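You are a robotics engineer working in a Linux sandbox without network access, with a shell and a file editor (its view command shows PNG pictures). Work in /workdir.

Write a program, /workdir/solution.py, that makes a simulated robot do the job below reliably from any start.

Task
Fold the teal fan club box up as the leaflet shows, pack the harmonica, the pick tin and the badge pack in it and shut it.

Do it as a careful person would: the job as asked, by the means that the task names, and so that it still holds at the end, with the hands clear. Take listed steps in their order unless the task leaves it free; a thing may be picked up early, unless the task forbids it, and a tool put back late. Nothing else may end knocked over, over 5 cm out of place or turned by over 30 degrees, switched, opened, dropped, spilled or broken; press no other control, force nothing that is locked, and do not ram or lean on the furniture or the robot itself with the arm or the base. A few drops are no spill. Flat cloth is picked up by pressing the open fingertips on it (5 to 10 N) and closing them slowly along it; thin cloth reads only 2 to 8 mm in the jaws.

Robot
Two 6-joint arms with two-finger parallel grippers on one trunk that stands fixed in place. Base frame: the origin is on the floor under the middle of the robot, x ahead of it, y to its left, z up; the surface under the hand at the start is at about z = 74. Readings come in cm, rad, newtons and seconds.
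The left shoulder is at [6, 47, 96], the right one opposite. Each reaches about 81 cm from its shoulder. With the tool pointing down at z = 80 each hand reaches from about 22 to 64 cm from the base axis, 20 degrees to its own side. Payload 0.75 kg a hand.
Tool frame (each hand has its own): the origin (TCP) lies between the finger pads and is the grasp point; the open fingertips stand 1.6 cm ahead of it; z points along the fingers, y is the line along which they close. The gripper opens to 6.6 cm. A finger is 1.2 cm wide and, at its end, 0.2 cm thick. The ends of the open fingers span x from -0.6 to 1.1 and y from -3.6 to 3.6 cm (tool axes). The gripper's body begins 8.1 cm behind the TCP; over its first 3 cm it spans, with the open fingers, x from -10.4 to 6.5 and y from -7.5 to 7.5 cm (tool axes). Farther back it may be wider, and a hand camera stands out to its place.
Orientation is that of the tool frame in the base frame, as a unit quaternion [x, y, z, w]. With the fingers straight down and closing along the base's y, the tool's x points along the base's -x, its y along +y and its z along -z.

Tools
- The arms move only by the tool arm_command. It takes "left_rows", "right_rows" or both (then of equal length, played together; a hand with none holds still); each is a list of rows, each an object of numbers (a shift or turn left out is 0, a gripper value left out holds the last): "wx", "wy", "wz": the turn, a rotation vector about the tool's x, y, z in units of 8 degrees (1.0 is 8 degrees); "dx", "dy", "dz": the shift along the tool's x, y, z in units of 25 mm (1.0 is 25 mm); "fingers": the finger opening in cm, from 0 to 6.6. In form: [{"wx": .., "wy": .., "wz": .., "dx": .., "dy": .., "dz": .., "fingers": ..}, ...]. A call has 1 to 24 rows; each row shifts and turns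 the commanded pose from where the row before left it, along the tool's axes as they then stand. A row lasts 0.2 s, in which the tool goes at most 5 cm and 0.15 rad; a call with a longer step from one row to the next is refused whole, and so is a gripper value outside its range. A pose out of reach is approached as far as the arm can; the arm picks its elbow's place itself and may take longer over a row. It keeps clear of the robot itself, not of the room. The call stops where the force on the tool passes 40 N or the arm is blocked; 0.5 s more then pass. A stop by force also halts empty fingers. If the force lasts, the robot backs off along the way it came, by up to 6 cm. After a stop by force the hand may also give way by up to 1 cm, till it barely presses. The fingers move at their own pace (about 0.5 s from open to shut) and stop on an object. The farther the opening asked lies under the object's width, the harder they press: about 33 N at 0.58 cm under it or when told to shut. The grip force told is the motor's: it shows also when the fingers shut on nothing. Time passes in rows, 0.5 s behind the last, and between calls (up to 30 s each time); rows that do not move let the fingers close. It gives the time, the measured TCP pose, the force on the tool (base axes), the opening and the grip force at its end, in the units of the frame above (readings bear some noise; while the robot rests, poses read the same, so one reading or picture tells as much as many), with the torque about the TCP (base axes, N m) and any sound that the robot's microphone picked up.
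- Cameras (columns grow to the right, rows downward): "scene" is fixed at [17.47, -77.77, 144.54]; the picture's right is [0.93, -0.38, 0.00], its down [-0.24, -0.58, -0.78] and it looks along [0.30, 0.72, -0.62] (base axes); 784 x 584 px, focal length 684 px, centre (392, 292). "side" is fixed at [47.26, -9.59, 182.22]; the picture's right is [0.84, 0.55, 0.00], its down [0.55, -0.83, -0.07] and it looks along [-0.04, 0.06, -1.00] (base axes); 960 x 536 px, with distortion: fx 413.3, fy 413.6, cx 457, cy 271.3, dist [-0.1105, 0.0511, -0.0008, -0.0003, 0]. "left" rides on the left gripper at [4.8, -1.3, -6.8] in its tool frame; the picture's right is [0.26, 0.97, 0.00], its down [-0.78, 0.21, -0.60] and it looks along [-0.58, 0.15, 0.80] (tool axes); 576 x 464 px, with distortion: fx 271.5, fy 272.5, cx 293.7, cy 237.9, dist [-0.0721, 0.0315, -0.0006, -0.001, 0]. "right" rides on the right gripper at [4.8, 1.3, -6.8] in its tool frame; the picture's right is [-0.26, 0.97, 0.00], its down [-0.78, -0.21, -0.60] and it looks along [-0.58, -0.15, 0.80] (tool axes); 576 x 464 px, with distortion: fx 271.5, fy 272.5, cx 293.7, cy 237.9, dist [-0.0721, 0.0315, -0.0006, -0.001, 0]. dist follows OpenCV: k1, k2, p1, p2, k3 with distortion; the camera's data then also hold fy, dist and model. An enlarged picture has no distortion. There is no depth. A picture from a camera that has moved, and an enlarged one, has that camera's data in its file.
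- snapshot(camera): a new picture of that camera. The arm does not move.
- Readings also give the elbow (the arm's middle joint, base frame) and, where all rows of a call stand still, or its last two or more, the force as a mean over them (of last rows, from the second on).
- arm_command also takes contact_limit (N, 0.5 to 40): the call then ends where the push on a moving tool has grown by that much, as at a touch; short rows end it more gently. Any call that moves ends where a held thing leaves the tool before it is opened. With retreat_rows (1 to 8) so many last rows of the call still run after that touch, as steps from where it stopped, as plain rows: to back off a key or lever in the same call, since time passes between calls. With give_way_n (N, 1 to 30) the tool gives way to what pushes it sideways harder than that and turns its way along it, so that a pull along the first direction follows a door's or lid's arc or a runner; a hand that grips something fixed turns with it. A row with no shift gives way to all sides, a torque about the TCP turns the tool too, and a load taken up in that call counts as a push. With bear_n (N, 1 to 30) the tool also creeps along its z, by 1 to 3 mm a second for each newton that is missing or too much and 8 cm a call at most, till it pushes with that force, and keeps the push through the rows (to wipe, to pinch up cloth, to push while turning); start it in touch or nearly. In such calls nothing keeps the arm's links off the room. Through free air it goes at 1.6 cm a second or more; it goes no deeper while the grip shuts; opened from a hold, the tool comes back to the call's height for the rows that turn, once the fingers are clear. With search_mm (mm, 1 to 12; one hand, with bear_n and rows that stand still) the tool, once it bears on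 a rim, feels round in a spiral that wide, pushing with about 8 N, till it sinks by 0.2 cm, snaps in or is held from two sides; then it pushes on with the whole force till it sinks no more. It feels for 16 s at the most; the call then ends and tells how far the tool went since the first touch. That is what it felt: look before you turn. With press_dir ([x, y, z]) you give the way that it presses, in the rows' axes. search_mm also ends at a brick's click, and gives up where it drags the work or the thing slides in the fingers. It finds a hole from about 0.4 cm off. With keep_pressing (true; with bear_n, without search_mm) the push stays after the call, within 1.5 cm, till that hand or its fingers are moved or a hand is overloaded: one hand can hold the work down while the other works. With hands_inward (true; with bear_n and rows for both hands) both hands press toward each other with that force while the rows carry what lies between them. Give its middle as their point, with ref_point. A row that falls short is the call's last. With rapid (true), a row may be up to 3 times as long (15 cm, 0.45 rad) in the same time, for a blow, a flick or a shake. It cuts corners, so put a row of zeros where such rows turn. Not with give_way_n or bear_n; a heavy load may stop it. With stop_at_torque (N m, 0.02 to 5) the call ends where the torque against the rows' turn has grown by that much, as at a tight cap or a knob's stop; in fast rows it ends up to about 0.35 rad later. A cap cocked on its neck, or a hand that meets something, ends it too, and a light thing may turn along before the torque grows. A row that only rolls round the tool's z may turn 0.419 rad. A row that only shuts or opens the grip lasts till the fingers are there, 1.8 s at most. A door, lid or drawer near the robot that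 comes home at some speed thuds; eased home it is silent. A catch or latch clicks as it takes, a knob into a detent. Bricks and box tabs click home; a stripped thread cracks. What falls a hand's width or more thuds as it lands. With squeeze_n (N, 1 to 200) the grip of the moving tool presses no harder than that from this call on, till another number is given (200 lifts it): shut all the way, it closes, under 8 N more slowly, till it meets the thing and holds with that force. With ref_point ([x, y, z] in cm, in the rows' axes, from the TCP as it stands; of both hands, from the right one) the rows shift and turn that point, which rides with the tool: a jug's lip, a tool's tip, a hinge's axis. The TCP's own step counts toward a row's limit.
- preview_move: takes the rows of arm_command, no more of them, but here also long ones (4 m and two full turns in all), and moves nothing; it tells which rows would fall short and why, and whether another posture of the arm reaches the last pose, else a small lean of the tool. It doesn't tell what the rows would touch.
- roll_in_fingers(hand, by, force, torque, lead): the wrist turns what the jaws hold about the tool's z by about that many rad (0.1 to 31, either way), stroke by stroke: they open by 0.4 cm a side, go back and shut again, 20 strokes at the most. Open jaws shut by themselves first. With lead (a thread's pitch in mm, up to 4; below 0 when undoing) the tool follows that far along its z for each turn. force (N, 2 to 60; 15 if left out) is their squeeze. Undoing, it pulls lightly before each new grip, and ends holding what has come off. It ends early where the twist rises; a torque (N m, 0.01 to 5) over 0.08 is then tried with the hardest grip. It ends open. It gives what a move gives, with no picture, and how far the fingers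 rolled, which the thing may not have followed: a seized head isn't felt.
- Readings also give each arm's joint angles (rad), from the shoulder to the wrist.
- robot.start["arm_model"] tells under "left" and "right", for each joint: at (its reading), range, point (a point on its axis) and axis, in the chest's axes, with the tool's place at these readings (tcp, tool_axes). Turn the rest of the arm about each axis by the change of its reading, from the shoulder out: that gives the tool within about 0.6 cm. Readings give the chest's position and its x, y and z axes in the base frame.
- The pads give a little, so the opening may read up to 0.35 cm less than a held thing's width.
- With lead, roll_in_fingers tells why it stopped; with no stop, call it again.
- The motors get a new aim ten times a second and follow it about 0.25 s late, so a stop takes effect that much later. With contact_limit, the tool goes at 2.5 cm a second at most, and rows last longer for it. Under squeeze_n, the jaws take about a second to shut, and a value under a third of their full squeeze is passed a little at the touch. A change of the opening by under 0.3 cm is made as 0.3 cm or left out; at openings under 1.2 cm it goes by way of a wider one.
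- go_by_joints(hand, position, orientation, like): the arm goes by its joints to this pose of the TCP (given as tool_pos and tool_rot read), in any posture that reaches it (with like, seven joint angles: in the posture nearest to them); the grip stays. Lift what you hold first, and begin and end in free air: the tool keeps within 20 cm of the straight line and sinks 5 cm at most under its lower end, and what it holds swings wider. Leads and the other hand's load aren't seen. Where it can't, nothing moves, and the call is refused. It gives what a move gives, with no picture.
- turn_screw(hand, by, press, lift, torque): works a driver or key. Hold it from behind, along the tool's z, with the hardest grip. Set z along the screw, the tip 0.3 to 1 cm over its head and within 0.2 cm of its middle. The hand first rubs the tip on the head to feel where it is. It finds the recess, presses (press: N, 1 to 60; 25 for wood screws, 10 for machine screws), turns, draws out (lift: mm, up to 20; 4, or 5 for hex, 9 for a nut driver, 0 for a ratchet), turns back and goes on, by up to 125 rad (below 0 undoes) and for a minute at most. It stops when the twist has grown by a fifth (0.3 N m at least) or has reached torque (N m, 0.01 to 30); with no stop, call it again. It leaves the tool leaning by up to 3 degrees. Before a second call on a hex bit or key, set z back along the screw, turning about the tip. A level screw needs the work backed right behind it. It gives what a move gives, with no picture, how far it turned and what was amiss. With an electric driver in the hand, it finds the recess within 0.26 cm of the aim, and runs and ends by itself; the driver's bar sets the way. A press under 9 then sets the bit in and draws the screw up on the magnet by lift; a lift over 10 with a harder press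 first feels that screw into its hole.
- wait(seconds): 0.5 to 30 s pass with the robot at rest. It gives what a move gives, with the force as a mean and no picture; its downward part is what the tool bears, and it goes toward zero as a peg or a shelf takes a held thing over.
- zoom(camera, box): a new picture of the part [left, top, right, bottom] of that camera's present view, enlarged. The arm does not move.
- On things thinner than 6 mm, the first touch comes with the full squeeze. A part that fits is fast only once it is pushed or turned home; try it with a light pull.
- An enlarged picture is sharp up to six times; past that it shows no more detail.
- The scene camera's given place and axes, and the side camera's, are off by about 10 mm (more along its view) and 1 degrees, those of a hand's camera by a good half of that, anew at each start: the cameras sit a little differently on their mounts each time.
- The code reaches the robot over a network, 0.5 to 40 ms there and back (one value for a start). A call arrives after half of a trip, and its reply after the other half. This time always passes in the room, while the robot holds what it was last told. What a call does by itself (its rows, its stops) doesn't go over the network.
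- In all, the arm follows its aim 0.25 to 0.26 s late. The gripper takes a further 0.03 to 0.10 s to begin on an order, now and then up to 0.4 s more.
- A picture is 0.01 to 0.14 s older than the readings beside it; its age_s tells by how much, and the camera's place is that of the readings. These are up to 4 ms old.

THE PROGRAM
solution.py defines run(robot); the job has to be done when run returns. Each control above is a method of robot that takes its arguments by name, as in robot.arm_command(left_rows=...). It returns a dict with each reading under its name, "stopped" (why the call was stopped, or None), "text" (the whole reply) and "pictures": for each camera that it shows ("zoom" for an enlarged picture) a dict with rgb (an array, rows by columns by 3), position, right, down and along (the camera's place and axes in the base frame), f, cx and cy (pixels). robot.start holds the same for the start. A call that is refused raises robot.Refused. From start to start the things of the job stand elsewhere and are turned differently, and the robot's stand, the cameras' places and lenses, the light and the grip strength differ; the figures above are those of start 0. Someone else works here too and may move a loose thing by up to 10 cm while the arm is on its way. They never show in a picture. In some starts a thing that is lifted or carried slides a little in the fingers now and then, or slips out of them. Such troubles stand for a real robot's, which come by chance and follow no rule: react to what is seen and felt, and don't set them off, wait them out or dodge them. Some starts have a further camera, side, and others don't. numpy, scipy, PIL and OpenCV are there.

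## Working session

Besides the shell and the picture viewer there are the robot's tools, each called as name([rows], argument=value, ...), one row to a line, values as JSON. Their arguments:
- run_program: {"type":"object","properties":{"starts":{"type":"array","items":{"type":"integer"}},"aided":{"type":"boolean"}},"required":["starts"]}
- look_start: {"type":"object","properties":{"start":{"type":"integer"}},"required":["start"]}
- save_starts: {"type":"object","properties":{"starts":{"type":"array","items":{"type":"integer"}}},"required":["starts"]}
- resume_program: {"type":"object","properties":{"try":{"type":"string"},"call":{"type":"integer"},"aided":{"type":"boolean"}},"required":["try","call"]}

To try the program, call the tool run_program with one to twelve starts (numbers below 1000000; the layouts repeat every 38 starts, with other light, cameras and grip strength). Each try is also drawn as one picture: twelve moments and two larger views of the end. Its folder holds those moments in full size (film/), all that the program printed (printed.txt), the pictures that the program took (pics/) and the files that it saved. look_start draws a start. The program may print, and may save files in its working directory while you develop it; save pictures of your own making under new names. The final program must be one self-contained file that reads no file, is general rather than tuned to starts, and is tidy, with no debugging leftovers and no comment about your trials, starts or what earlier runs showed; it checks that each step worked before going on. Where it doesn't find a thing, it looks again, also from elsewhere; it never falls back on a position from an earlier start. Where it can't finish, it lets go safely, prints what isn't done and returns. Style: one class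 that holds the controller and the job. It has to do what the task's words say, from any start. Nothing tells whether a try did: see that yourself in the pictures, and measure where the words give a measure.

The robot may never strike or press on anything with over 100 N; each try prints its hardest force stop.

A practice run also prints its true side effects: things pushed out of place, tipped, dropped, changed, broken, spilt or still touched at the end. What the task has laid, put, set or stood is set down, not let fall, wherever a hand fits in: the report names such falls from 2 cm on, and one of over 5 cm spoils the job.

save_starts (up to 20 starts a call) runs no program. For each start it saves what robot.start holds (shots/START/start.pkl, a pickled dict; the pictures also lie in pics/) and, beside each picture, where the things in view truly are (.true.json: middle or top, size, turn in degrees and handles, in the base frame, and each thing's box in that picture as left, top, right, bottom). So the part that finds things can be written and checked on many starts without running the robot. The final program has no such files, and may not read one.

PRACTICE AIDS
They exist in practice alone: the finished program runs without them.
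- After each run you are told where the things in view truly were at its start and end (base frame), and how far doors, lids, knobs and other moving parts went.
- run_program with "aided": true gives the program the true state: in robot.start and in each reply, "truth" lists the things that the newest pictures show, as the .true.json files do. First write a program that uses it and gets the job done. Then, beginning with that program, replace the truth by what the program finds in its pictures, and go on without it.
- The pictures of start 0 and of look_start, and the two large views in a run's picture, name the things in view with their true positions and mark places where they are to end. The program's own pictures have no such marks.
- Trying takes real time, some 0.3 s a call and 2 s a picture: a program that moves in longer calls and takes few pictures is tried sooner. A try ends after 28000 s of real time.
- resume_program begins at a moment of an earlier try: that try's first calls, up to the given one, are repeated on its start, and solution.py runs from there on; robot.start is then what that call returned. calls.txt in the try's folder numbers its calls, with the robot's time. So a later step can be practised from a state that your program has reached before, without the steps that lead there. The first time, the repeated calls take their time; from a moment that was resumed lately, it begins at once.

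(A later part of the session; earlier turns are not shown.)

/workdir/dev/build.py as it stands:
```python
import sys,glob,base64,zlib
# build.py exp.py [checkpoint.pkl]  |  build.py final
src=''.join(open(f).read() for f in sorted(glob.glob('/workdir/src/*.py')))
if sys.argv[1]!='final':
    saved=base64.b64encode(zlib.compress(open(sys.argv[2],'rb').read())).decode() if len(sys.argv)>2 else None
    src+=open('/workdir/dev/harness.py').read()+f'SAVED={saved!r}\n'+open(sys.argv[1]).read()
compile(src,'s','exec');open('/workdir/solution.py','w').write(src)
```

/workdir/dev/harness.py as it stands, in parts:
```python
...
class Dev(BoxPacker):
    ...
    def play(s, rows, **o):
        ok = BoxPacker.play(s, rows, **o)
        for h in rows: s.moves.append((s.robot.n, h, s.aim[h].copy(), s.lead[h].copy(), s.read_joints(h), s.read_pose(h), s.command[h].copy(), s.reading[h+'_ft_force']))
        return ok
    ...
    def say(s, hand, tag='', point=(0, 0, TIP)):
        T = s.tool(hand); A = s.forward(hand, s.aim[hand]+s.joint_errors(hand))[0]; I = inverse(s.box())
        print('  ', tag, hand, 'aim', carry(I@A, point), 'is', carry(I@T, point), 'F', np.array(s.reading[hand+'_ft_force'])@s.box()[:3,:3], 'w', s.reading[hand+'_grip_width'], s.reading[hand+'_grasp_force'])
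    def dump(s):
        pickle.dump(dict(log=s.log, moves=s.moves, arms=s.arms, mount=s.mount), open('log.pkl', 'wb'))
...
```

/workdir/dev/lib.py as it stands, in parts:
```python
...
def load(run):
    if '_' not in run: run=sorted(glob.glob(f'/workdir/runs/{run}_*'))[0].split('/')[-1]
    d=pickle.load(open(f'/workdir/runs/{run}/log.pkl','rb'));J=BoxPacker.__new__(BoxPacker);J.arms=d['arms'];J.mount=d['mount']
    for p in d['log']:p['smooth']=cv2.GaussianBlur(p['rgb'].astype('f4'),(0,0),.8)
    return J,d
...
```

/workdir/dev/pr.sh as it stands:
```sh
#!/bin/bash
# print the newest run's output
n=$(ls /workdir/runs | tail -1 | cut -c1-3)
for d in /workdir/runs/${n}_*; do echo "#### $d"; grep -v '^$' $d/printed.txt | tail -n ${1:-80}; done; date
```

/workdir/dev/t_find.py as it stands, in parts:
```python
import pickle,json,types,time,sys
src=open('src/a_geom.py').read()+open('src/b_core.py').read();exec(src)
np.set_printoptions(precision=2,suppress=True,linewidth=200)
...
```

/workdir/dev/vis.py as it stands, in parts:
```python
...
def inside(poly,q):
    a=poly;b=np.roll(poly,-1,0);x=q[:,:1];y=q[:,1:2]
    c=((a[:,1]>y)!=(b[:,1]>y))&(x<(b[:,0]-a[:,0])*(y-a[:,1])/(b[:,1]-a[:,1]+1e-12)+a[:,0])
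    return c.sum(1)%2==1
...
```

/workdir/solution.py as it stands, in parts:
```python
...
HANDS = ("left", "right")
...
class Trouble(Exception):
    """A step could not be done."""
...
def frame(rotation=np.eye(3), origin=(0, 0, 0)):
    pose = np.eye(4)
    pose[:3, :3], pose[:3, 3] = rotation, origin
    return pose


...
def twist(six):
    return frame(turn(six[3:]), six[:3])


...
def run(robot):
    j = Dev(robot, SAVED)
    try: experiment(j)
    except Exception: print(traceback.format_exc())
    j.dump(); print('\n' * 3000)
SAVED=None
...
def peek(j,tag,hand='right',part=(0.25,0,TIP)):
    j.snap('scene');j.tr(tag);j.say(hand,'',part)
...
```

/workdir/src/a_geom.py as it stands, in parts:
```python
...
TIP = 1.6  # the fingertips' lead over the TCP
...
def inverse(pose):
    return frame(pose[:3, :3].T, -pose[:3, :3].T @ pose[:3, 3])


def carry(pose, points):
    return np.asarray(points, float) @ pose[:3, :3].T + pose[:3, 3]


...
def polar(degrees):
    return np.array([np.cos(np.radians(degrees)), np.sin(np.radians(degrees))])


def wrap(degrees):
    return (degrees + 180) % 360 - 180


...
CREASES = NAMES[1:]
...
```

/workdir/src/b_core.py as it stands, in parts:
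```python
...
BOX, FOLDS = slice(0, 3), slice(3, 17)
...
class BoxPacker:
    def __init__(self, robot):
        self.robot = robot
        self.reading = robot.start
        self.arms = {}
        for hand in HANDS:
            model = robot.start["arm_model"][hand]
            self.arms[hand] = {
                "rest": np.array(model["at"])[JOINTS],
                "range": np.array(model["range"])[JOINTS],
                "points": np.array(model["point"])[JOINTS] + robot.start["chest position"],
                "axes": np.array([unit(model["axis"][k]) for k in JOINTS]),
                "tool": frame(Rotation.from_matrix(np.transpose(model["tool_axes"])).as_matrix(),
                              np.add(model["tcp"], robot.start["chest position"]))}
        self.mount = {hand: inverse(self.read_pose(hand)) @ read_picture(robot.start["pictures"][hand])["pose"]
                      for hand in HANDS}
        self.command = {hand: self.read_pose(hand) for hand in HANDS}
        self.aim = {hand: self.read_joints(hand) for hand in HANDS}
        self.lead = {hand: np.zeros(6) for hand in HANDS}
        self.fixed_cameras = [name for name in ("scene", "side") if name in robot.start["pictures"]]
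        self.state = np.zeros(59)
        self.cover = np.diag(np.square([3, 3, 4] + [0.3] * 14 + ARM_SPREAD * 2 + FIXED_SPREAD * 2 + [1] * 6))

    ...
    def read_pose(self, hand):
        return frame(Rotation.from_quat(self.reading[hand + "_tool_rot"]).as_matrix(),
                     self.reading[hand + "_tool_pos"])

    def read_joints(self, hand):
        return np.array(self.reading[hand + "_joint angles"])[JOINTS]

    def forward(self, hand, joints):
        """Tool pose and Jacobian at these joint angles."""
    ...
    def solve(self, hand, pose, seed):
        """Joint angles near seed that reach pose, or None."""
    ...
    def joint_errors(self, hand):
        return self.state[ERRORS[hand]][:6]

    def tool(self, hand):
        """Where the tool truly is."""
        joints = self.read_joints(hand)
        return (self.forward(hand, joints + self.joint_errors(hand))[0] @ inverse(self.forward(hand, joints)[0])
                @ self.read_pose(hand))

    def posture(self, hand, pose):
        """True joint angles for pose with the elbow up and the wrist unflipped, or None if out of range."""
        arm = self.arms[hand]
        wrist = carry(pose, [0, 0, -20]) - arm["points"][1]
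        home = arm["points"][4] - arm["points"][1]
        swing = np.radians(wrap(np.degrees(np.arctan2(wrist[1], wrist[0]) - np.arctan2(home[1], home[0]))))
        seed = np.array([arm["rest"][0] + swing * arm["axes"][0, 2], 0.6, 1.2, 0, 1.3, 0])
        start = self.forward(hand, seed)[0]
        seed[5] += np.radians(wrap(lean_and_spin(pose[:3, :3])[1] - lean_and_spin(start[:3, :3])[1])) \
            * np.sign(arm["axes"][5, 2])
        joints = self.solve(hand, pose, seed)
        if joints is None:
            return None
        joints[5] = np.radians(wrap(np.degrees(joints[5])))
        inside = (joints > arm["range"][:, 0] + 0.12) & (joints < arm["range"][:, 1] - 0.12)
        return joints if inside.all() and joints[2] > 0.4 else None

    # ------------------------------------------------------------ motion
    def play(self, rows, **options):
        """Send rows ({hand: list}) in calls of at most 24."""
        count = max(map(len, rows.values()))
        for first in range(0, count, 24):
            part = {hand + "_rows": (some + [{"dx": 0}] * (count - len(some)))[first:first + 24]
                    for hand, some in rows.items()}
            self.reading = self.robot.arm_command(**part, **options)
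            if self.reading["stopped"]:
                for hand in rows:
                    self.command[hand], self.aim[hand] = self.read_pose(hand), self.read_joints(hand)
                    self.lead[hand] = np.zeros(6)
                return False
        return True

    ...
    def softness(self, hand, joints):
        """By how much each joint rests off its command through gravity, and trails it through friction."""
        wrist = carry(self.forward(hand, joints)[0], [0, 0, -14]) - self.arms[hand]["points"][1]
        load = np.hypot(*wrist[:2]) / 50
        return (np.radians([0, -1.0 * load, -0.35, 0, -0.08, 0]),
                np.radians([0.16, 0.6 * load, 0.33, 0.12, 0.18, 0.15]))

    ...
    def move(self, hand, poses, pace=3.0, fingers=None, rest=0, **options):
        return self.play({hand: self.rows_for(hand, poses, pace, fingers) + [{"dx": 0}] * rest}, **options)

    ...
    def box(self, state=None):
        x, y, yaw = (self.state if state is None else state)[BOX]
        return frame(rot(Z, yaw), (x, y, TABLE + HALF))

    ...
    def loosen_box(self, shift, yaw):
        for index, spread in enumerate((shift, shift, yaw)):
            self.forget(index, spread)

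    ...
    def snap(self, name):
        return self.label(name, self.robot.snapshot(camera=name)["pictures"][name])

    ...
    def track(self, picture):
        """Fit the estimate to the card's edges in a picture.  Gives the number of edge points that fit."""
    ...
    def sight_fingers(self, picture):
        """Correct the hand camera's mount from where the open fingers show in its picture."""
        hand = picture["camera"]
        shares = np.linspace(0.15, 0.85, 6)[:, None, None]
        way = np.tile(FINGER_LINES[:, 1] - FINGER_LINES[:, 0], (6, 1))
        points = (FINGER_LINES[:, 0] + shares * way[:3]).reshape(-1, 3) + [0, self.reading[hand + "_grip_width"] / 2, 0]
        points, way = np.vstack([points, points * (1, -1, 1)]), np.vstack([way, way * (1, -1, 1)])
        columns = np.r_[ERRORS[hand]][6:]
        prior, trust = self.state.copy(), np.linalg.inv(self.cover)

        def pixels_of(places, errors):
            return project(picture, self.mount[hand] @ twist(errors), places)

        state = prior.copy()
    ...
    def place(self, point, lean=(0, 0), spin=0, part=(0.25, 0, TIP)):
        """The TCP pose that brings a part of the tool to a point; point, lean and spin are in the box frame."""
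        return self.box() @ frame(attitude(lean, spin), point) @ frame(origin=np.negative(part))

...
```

```bash
cd /workdir; python3 - <<'E'
s=open('src/b_core.py').read()
s=s.replace('''            if self.reading["stopped"]:
''','''            if self.reading["stopped"] or "out of reach" in self.reading["text"]:
''')
open('src/b_core.py','w').write(s)
s=open('dev/harness.py').read()
s=s.replace("s.reading[h+'_ft_force']))","s.reading[h+'_ft_force']+s.reading[h+'_ft_torque']))")
s=s.replace("    def dump(s):","""    def peek(s, tag, hand='right', part=(0.25, 0, TIP), cam='scene'):
        s.snap(cam); t = s.robot.fresh; b = t.get('box'); T = s.tool(hand); A = s.forward(hand, s.aim[hand]+s.joint_errors(hand))[0]; I = inverse(s.box())
        print(' ', tag, s.robot.n, b and (*b['centre'], wrap(b['yaw']+180), b['tilt']), {k: round(t[k]['now']) for k in CREASES if k in t and abs(t[k]['now']) >= 1.5}, 'aim', carry(I@A, part), 'is', carry(I@T, part), 'F', (np.array(s.reading[hand+'_ft_force'])@s.box()[:3,:3]).round(0))
    def dump(s):""")
open('dev/harness.py','w').write(s)
E
cat > dev/e2.py <<'E'
def experiment(j):
    j.loosen_box(1,2);print(j.track(j.snap('scene')),j.track(j.snap('right')),j.state[BOX])
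    for sg,l0 in((-1,20),(1,10)):
        f=(0.25,sg*3.3,TIP);P=lambda u,w,l=l0:j.place((sg*u,-3,w),(-sg*l,0),-90,f)
        j.move('right',[P(14.2,12),P(14.2,2)]);j.say('right','',f)
        j.move('right',[P(14.2,-.35)],pace=.7);j.say('right','',f)
        for u in(13.2,12.8):
            j.move('right',[P(u,-.35)],pace=.3);j.peek(f'u{u}',part=f)
        j.snap('right')
        arc=lambda a,r:P(8.15+r*polar(a)[0],r*polar(a)[1])
        j.move('right',[arc(a,4.65) for a in(5,10,15)],pace=.4);j.peek('15',part=f)
        for top in((30,60,90,120,140) if sg<0 else (45,90)):
            j.move('right',[arc(a,4.2 if top>45 else 4.6) for a in range(max(15,top-70),top+1,10)],pace=.8);j.peek(f'push{top}',part=f)
            j.move('right',[arc(a,4.2) for a in range(top,max(top-71,4),-10)]+[arc(max(top-70,5),4.2)],pace=.8);j.peek(f'back',part=f)
        j.move('right',[P(14,12)])
E
python3 dev/build.py dev/e2.py runs/007_start2/ck_held.pkl
```

```text
(no output)
```

resume_program(try="007_start2", call=31, aided=true)

```text
start 2: the program ran to its end; ended at 99 s after 50 calls; force stops 0; side effects: w box is still touched; picture: runs/008_start2/film.png
truly, at the start (base frame, cm): teal fan club box middle [39.8, -9.8, 74.1], turned 174.0 degrees; harmonica middle [49.1, 19.6, 75.8], turned 95.0 degrees; teal fan club box inside top [39.8, -9.9, 74.3], turned 174.0 degrees; pick tin middle [41.1, 18.8, 75.8], turned 95.0 degrees; badge pack middle [31.6, 18.0, 75.9], turned 95.0 degrees; teal fan club box right side middle [29.2, -8.7, 74.1], turned to -0.0 degrees (shut 90.0, open 0.0); teal fan club box right front ear middle [30.3, 2.5, 74.1], turned to -0.0 degrees (shut 90.0, open 0.0); teal fan club box right back ear middle [28.1, -19.8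, 74.1], turned to 0.0 degrees (shut 90.0, open 0.0); picking board middle [39.6, 18.7, 74.4], turned 95.0 degrees; teal fan club box front wall middle [40.9, 1.3, 74.1], turned to -0.0 degrees (shut 90.0, open 0.0); teal fan club box back wall middle [38.7, -20.9, 74.1], turned to -0.0 degrees (shut 90.0, open 0.0); teal fan club box wall top middle [41.2, 4.2, 74.1], turned to -0.0 degrees (shut 90.0, open 0.0); teal fan club box inner wall middle [41.5, 7.0, 74.1], turned to 0.0 degrees (shut 90.0, open 0.0); teal fan club box left side middle [50.4, -10.8, 74.1], turned to -0.0 degrees (shut 90.0, open 0.0); teal fan club box right lid wing middle [28.0, -30.9, 74.1], turned to 0.0 degrees (shut 90.0, open 0.0); teal fan club box left front ear middle [51.5, 0.4, 74.1], turned to -0.0 degrees (shut 90.0, open 0.0)
truly, at the end (base frame, cm): teal fan club box middle [40.3, -10.4, 74.1], turned 174.0 degrees; harmonica middle [49.1, 19.6, 75.8], turned 95.0 degrees; teal fan club box inside top [40.3, -10.6, 74.3], turned 174.0 degrees; pick tin middle [41.1, 18.8, 75.8], turned 95.0 degrees; badge pack middle [31.6, 18.0, 75.9], turned 95.0 degrees; teal fan club box front wall middle [41.5, 0.7, 74.1], turned to 0.0 degrees (shut 90.0, open 0.0); teal fan club box wall top middle [41.8, 3.5, 74.2], turned to -0.0 degrees (shut 90.0, open 0.0); teal fan club box inner wall middle [42.1, 6.3, 74.2], turned to -0.0 degrees (shut 90.0, open 0.0); teal fan club box right front ear middle [30.9, 1.9, 74.2], turned to 0.0 degrees (shut 90.0, open 0.0); teal fan club box right side middle [29.7, -9.3, 74.2], turned to 0.0 degrees (shut 90.0, open 0.0); teal fan club box left front ear middle [52.1, -0.3, 74.2], turned to 0.0 degrees (shut 90.0, open 0.0); teal fan club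 box left side middle [50.9, -11.5, 74.2], turned to 0.0 degrees (shut 90.0, open 0.0); teal fan club box left back ear middle [49.7, -22.6, 74.2], turned to 0.0 degrees (shut 90.0, open 0.0); teal fan club box back wall middle [39.1, -21.5, 74.1], turned to 0.0 degrees (shut 90.0, open 0.0); teal fan club box right back ear middle [28.6, -20.3, 74.2], turned to 0.1 degrees (shut 90.0, open 0.0); fan club box leaflet middle [71.0, -9.0, 87.3], turned -83.0 degrees
truly, parts that move: teal fan club box right side turns from 90 (shut) to 0 (open) degrees: -0 at the start, -0 to -0 on the way, 0 at the end; teal fan club box right front ear turns from 90 (shut) to 0 (open) degrees: -0 at the start, -0 to -0 on the way, 0 at the end; teal fan club box right back ear turns from 90 (shut) to 0 (open) degrees: 0 at the start, 0 to 0.1 on the way, 0.1 at the end; teal fan club box front wall turns from 90 (shut) to 0 (open) degrees: -0 at the start, -0 to -0 on the way, 0 at the end; teal fan club box back wall turns from 90 (shut) to 0 (open) degrees: -0 at the start, -0 to -0 on the way, 0 at the end; teal fan club box wall top turns from 90 (shut) to 0 (open) degrees: -0 at the start, -0 to -0 on the way, -0 at the end; teal fan club box inner wall turns from 90 (shut) to 0 (open) degrees: 0 at the start, 0 to 0 on the way, -0 at the end; teal fan club box left side turns from 90 (shut) to 0 (open) degrees: -0 at the start, -0 to -0 on the way, 0 at the end
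```

```bash
cd /workdir; dev/pr.sh
```

```text
#### /workdir/runs/008_start2
264 203 [ 40.65 -10.17  -5.66]
   NOTE call 34 right hand out of reach, approached as far as the arm can: row 18 (row 18: joint 6 at its end (1 is at the shoulder); short by 2.7 cm and 0.017 rad)
    right aim [-14.19  -2.88   9.8 ] is [-14.17  -2.87   9.82] F [0.41 0.94 3.4 ] w 6.59 0.1
   NOTE call 35 right hand out of reach, approached as far as the arm can: row 3 (row 3: joint 6 at its end (1 is at the shoulder); short by 0.8 cm and 0.017 rad)
    right aim [-14.15  -2.7    8.72] is [-14.17  -2.64   8.73] F [0.22 1.83 2.4 ] w 6.59 0.1
   NOTE call 36 right hand out of reach, approached as far as the arm can: row 6 (row 6: joint 6 at its end (1 is at the shoulder); short by 0.4 cm and 0.017 rad)
  u13.2 37 (40.2, -10.3, 74.1, -6.0, 0) {} aim [-13.67  -2.62   7.75] is [-13.66  -2.63   7.75] F [-0.  0.  2.]
   NOTE call 38 right hand out of reach, approached as far as the arm can: row 7 (row 7: joint 6 at its end (1 is at the shoulder); short by 0.4 cm and 0.017 rad)
  u12.8 39 (40.2, -10.3, 74.1, -6.0, 0) {} aim [-13.18  -2.5    6.36] is [-13.13  -2.53   6.33] F [1. 2. 2.]
   NOTE call 41 right hand out of reach, approached as far as the arm can: row 4 (row 4: joint 6 at its end (1 is at the shoulder); short by 0.5 cm and 0.017 rad)
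  15 42 (40.2, -10.3, 74.1, -6.0, 0) {} aim [-12.84  -2.54   5.61] is [-12.85  -2.57   5.57] F [-1. -0.  2.]
   NOTE call 43 right hand out of reach, approached as far as the arm can: row 2 (row 2: joint 6 at its end (1 is at the shoulder); short by 0.8 cm and 0.017 rad)
  push30 44 (40.2, -10.3, 74.1, -6.0, 0) {} aim [-12.8   -2.39   5.21] is [-12.8   -2.38   5.15] F [-1. -0.  2.]
   NOTE call 45 right hand out of reach, approached as far as the arm can: row 3 (row 3: joint 6 at its end (1 is at the shoulder); short by 0.8 cm and 0.017 rad)
  back 46 (40.2, -10.4, 74.1, -6.0, 0) {} aim [-12.1   -2.74   4.36] is [-12.1   -2.74   4.33] F [-2. -2.  2.]
   NOTE call 47 right hand out of reach, approached as far as the arm can: row 2 (row 2: joint 6 at its end (1 is at the shoulder); short by 0.8 cm and 0.017 rad)
  push60 48 (40.2, -10.4, 74.1, -6.0, 0) {} aim [-12.14  -2.81   3.85] is [-12.1   -2.77   3.91] F [-2. -5.  2.]
   NOTE call 49 right hand out of reach, approached as far as the arm can: row 4 (row 4: joint 6 at its end (1 is at the shoulder); short by 1.4 cm and 0.017 rad)
  back 50 (40.2, -10.4, 74.1, -6.0, 0) {} aim [-9.78 -2.44  4.31] is [-9.78 -2.43  4.28] F [-3. -3.  2.]
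   NOTE call 51 right hand out of reach, approached as far as the arm can: row 2 (row 2: joint 6 at its end (1 is at the shoulder); short by 0.9 cm and 0.017 rad)
  push90 52 (40.2, -10.4, 74.1, -6.0, 0) {} aim [-9.74 -2.42  4.32] is [-9.75 -2.38  4.28] F [-1. -3.  2.]
   NOTE call 53 right hand out of reach, approached as far as the arm can: row 7 (row 7: joint 6 at its end (1 is at the shoulder); short by 1.3 cm and 0.017 rad)
  back 54 (40.2, -10.4, 74.1, -6.0, 0) {} aim [-9.9  -2.35  4.24] is [-9.89 -2.37  4.23] F [ 2.  5. -2.]
   NOTE call 55 right hand out of reach, approached as far as the arm can: row 2 (row 2: joint 6 at its end (1 is at the shoulder); short by 0.9 cm and 0.017 rad)
  push120 56 (40.2, -10.4, 74.1, -6.0, 0) {} aim [-10.36  -2.33   4.11] is [-10.33  -2.27   4.15] F [ 2.  5. -2.]
   NOTE call 57 right hand out of reach, approached as far as the arm can: row 13 (row 13: joint 6 at its end (1 is at the shoulder); short by 1.3 cm and 0.017 rad)
  back 58 (40.2, -10.4, 74.1, -6.0, 0) {} aim [-9.93 -2.86  4.24] is [-9.97 -2.8   4.25] F [ 3.  6. -4.]
  push140 60 (40.3, -10.4, 74.1, -6.0, 0) {} aim [-4.93 -3.    2.7 ] is [-6.09 -1.72  4.07] F [-8. -6.  2.]
  back 62 (40.3, -10.4, 74.1, -6.0, 0) {} aim [-9.59 -3.    3.95] is [-9.55 -2.4   4.77] F [ 4.  7. -2.]
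    right aim [14.2 -3.   2. ] is [14.53 -2.47  3.68] F [2.55 0.65 2.8 ] w 6.59 0.0
    right aim [14.2  -3.   -0.35] is [14.51 -2.44  1.04] F [2.4  1.14 0.9 ] w 6.59 0.0
  u13.2 67 (40.3, -10.4, 74.1, -6.0, 0) {} aim [13.2  -3.   -0.35] is [13.32 -2.26  0.62] F [ 8.  7. -3.]
  u12.8 69 (40.3, -10.4, 74.1, -6.0, 0) {} aim [12.8  -3.   -0.35] is [12.9  -2.22  0.63] F [13. 10. -4.]
  15 72 (40.3, -10.4, 74.1, -6.0, 0) {} aim [12.64 -3.    1.2 ] is [12.67 -2.3   2.21] F [11. 10. -4.]
  push45 74 (40.3, -10.4, 74.1, -6.0, 0) {} aim [11.4  -3.    3.25] is [11.35 -2.38  4.27] F [10.  9. -2.]
  back 76 (40.3, -10.4, 74.1, -6.0, 0) {} aim [12.33 -3.    0.37] is [12.39 -2.26  1.87] F [-8. -7.  2.]
  push90 78 (40.3, -10.4, 74.1, -6.0, 0) {} aim [ 8.15 -3.    4.2 ] is [ 8.17 -2.32  5.22] F [ 9.  8. -1.]
  back 80 (40.3, -10.4, 74.1, -6.0, 0) {} aim [12.1  -3.    1.44] is [12.28 -2.39  2.92] F [-11.  -8.   0.]
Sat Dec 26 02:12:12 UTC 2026
```

```bash
cd /workdir; python3 - <<'E'
s=open('src/b_core.py').read()
s=s.replace('''                if joints is None:
                    raise Trouble(f"the {hand} hand cannot reach {np.round(step[:3, 3], 1)}")''','''                if joints is None or not self.in_range(hand, joints, 0.03):
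                    raise Trouble(f"the {hand} hand cannot reach {np.round(step[:3, 3], 1)} {joints}")''')
s=s.replace('''        inside = (joints > arm["range"][:, 0] + 0.12) & (joints < arm["range"][:, 1] - 0.12)
        return joints if inside.all() and joints[2] > 0.4 else None
''','''        return joints if self.in_range(hand, joints, 0.12) and joints[2] > 0.4 else None

    def in_range(self, hand, joints, margin):
        low, high = self.arms[hand]["range"].T
        return ((joints - self.joint_errors(hand) > low + margin) & (joints - self.joint_errors(hand) < high - margin)).all()
''')
open('src/b_core.py','w').write(s)
E
cat > dev/mock.py <<'E'
# kinematic dry run of solution.py: mock.py START [true box x y yaw]
import sys,pickle,os,io,contextlib,json
import numpy as np
G={};exec(open('/workdir/solution.py').read(),G);globals().update({k:v for k,v in G.items() if not k.startswith('__')})
os.makedirs('/tmp/mock',exist_ok=True);os.chdir('/tmp/mock')
def hull(w):
    b=[(x,y,z) for x in(-3,3) for y in(-7.5,0,7.5) for z in(-8.1,-11)]+[(x,y,z) for x in(-10.4,-6) for y in(-2.2,2.2) for z in(-8.1,-13)]+[(6.5,y,z) for y in(-2,2) for z in(-6,-8)]
    return np.array(b+[(x,s*(w/2+3),-4) for x in(-2.9,2.9) for s in(-1,1)]+[(x,y,z) for x in(-2.5,2.5) for y in(-2.5,2.5) for z in(-15,-20)],float)
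class Mock:
    Refused=RuntimeError
    def __init__(s,d):
        s.start=d;s.J=BoxPacker(s);s.q={h:s.J.read_joints(h) for h in HANDS};s.c={h:s.J.read_pose(h) for h in HANDS};s.w={h:6.6 for h in HANDS};s.t=0;s.n=0
        if SAVED:
            v=pickle.loads(zlib.decompress(base64.b64decode(SAVED)));s.c=dict(v['command']);s.q=dict(v['aim']);s.w={h:v['reading'][h+'_grip_width'] for h in HANDS};s.n=v['n0']
    def reply(s):
        s.n+=1;r=dict(s.start,time=s.t,text='',stopped=None);r.pop('truth',0)
        for h in HANDS:
            q=s.q[h]-s.J.softness(h,s.q[h])[0];T=s.J.forward(h,q)[0]
            r.update({h+'_tool_pos':T[:3,3],h+'_tool_rot':Rotation.from_matrix(T[:3,:3]).as_quat(),h+'_joint angles':np.insert(q,2,0),h+'_grip_width':s.w[h]})
        return r
    def arm_command(s,left_rows=None,right_rows=None,**k):
        R=dict(left=left_rows,right=right_rows);n=max(len(r or[]) for r in R.values());assert n<=24;worst=[99,99,99]
        for i in range(n):
            for h in HANDS:
                if R[h]:
                    r=R[h][i];x=np.r_[[r.get(a,0)*2.5 for a in('dx','dy','dz')],[np.radians(r.get(a,0)*8) for a in('wx','wy','wz')]]
                    assert np.linalg.norm(x[:3])<=5 and np.linalg.norm(x[3:])<=.15
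                    s.c[h]=s.c[h]@twist(x);q=s.J.solve(h,s.c[h],s.q[h]);s.w[h]=r.get('fingers',s.w[h])
                    if q is None:print('MOCK unreachable',s.n+1,h)
                    else:s.q[h]=q
            P={h:carry(s.c[h],hull(s.w[h])) for h in HANDS};A=np.vstack(list(P.values()))
            worst=np.minimum(worst,[np.linalg.norm(P['left'][:,None]-P['right'],axis=2).min(),np.hypot(np.maximum(A[:,0]-18.5,0),np.maximum(A[:,2]-83,0)).min(),A[:,2].min()-74])
        if (worst<[3.5,1.2,1.5]).any():print('MOCK call',s.n+1,'hands/stand/table',worst)
        s.t+=.5+.2*n;return s.reply()
    def go_by_joints(s,hand,position,orientation,like=None):
        s.c[hand]=frame(Rotation.from_quat(orientation).as_matrix(),position);s.q[hand]=s.J.solve(hand,s.c[hand],s.q[hand]);return s.reply()
    def snapshot(s,camera):
        s.n+=1;p=s.start['pictures'][camera];return dict(text='',stopped=None,pictures={camera:dict(p,rgb=p['rgb']*0)})
    def wait(s,seconds):return s.reply()
m=Mock(pickle.load(open(f'/workdir/shots/{sys.argv[1]}/start.pkl','rb')));buf=io.StringIO()
G['MOCK']=True
with contextlib.redirect_stdout(buf):run(m)
o=buf.getvalue();i=o.find('Traceback')
print('\n'.join(l for l in o.split('\n') if l.startswith('MOCK') or 'checkpoint' in l));print(o[i:].strip()[-900:] if i>=0 else 'ok',m.n,round(m.t))
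E
cat > dev/e2.py <<'E'
def experiment(j):
    j.loosen_box(1,2);print(j.track(j.snap('scene')),j.track(j.snap('right')),j.state[BOX])
    for sg,l0 in((-1,12),(1,8)):
        f=(0.25,-sg*3.3,TIP);P=lambda u,w,l=l0:j.place((sg*u,-5.5,w),(-sg*l,0),90,f)
        j.move('right',[P(14.2,12),P(14.2,2)]);j.say('right','',f)
        j.move('right',[P(14.2,-.35)],pace=.7);j.say('right','',f)
        for u in(13.2,12.8):
            j.move('right',[P(u,-.35)],pace=.3);j.peek(f'u{u}',part=f)
        j.snap('right')
        arc=lambda a,r:P(8.15+r*polar(a)[0],r*polar(a)[1])
        j.move('right',[arc(a,4.65) for a in(5,10,15)],pace=.4);j.peek('15',part=f)
        for top in((30,60,90,120,140) if sg<0 else (45,90)):
            j.move('right',[arc(a,4.2 if top>45 else 4.6) for a in range(max(15,top-70),top+1,10)],pace=.8);j.peek(f'push{top}',part=f)
            j.move('right',[arc(a,4.2) for a in range(top,max(top-71,4),-10)]+[arc(max(top-70,5),4.2)],pace=.8);j.peek(f'back',part=f)
        j.move('right',[P(14,12)])
E
python3 dev/build.py dev/e2.py runs/007_start2/ck_held.pkl; python3 dev/mock.py 2
```

```text
MOCK call 34 hands/stand/table [2.65 2.34 2.92]
MOCK call 35 hands/stand/table [2.41 0.86 2.92]
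MOCK call 36 hands/stand/table [2.46 1.44 2.92]
MOCK call 38 hands/stand/table [2.79 2.37 2.92]
MOCK call 41 hands/stand/table [2.71 2.85 2.92]
MOCK call 43 hands/stand/table [2.98 3.52 2.92]
MOCK call 45 hands/stand/table [2.6  2.74 2.92]
MOCK call 47 hands/stand/table [1.36 3.78 2.92]
MOCK call 49 hands/stand/table [1.27 2.74 2.92]
MOCK call 51 hands/stand/table [1.27 3.65 2.92]
MOCK call 53 hands/stand/table [1.29 3.34 2.92]
MOCK call 55 hands/stand/table [1.27 4.82 2.92]
MOCK call 57 hands/stand/table [1.29 5.59 2.92]
MOCK call 59 hands/stand/table [0.91 6.8  2.92]
MOCK call 61 hands/stand/table [0.91 7.25 2.92]
MOCK call 63 hands/stand/table [2.11 6.92 2.92]
MOCK call 77 hands/stand/table [ 2.21 12.54  2.92]
MOCK call 79 hands/stand/table [ 2.21 12.54  2.92]
ok 81 47
```

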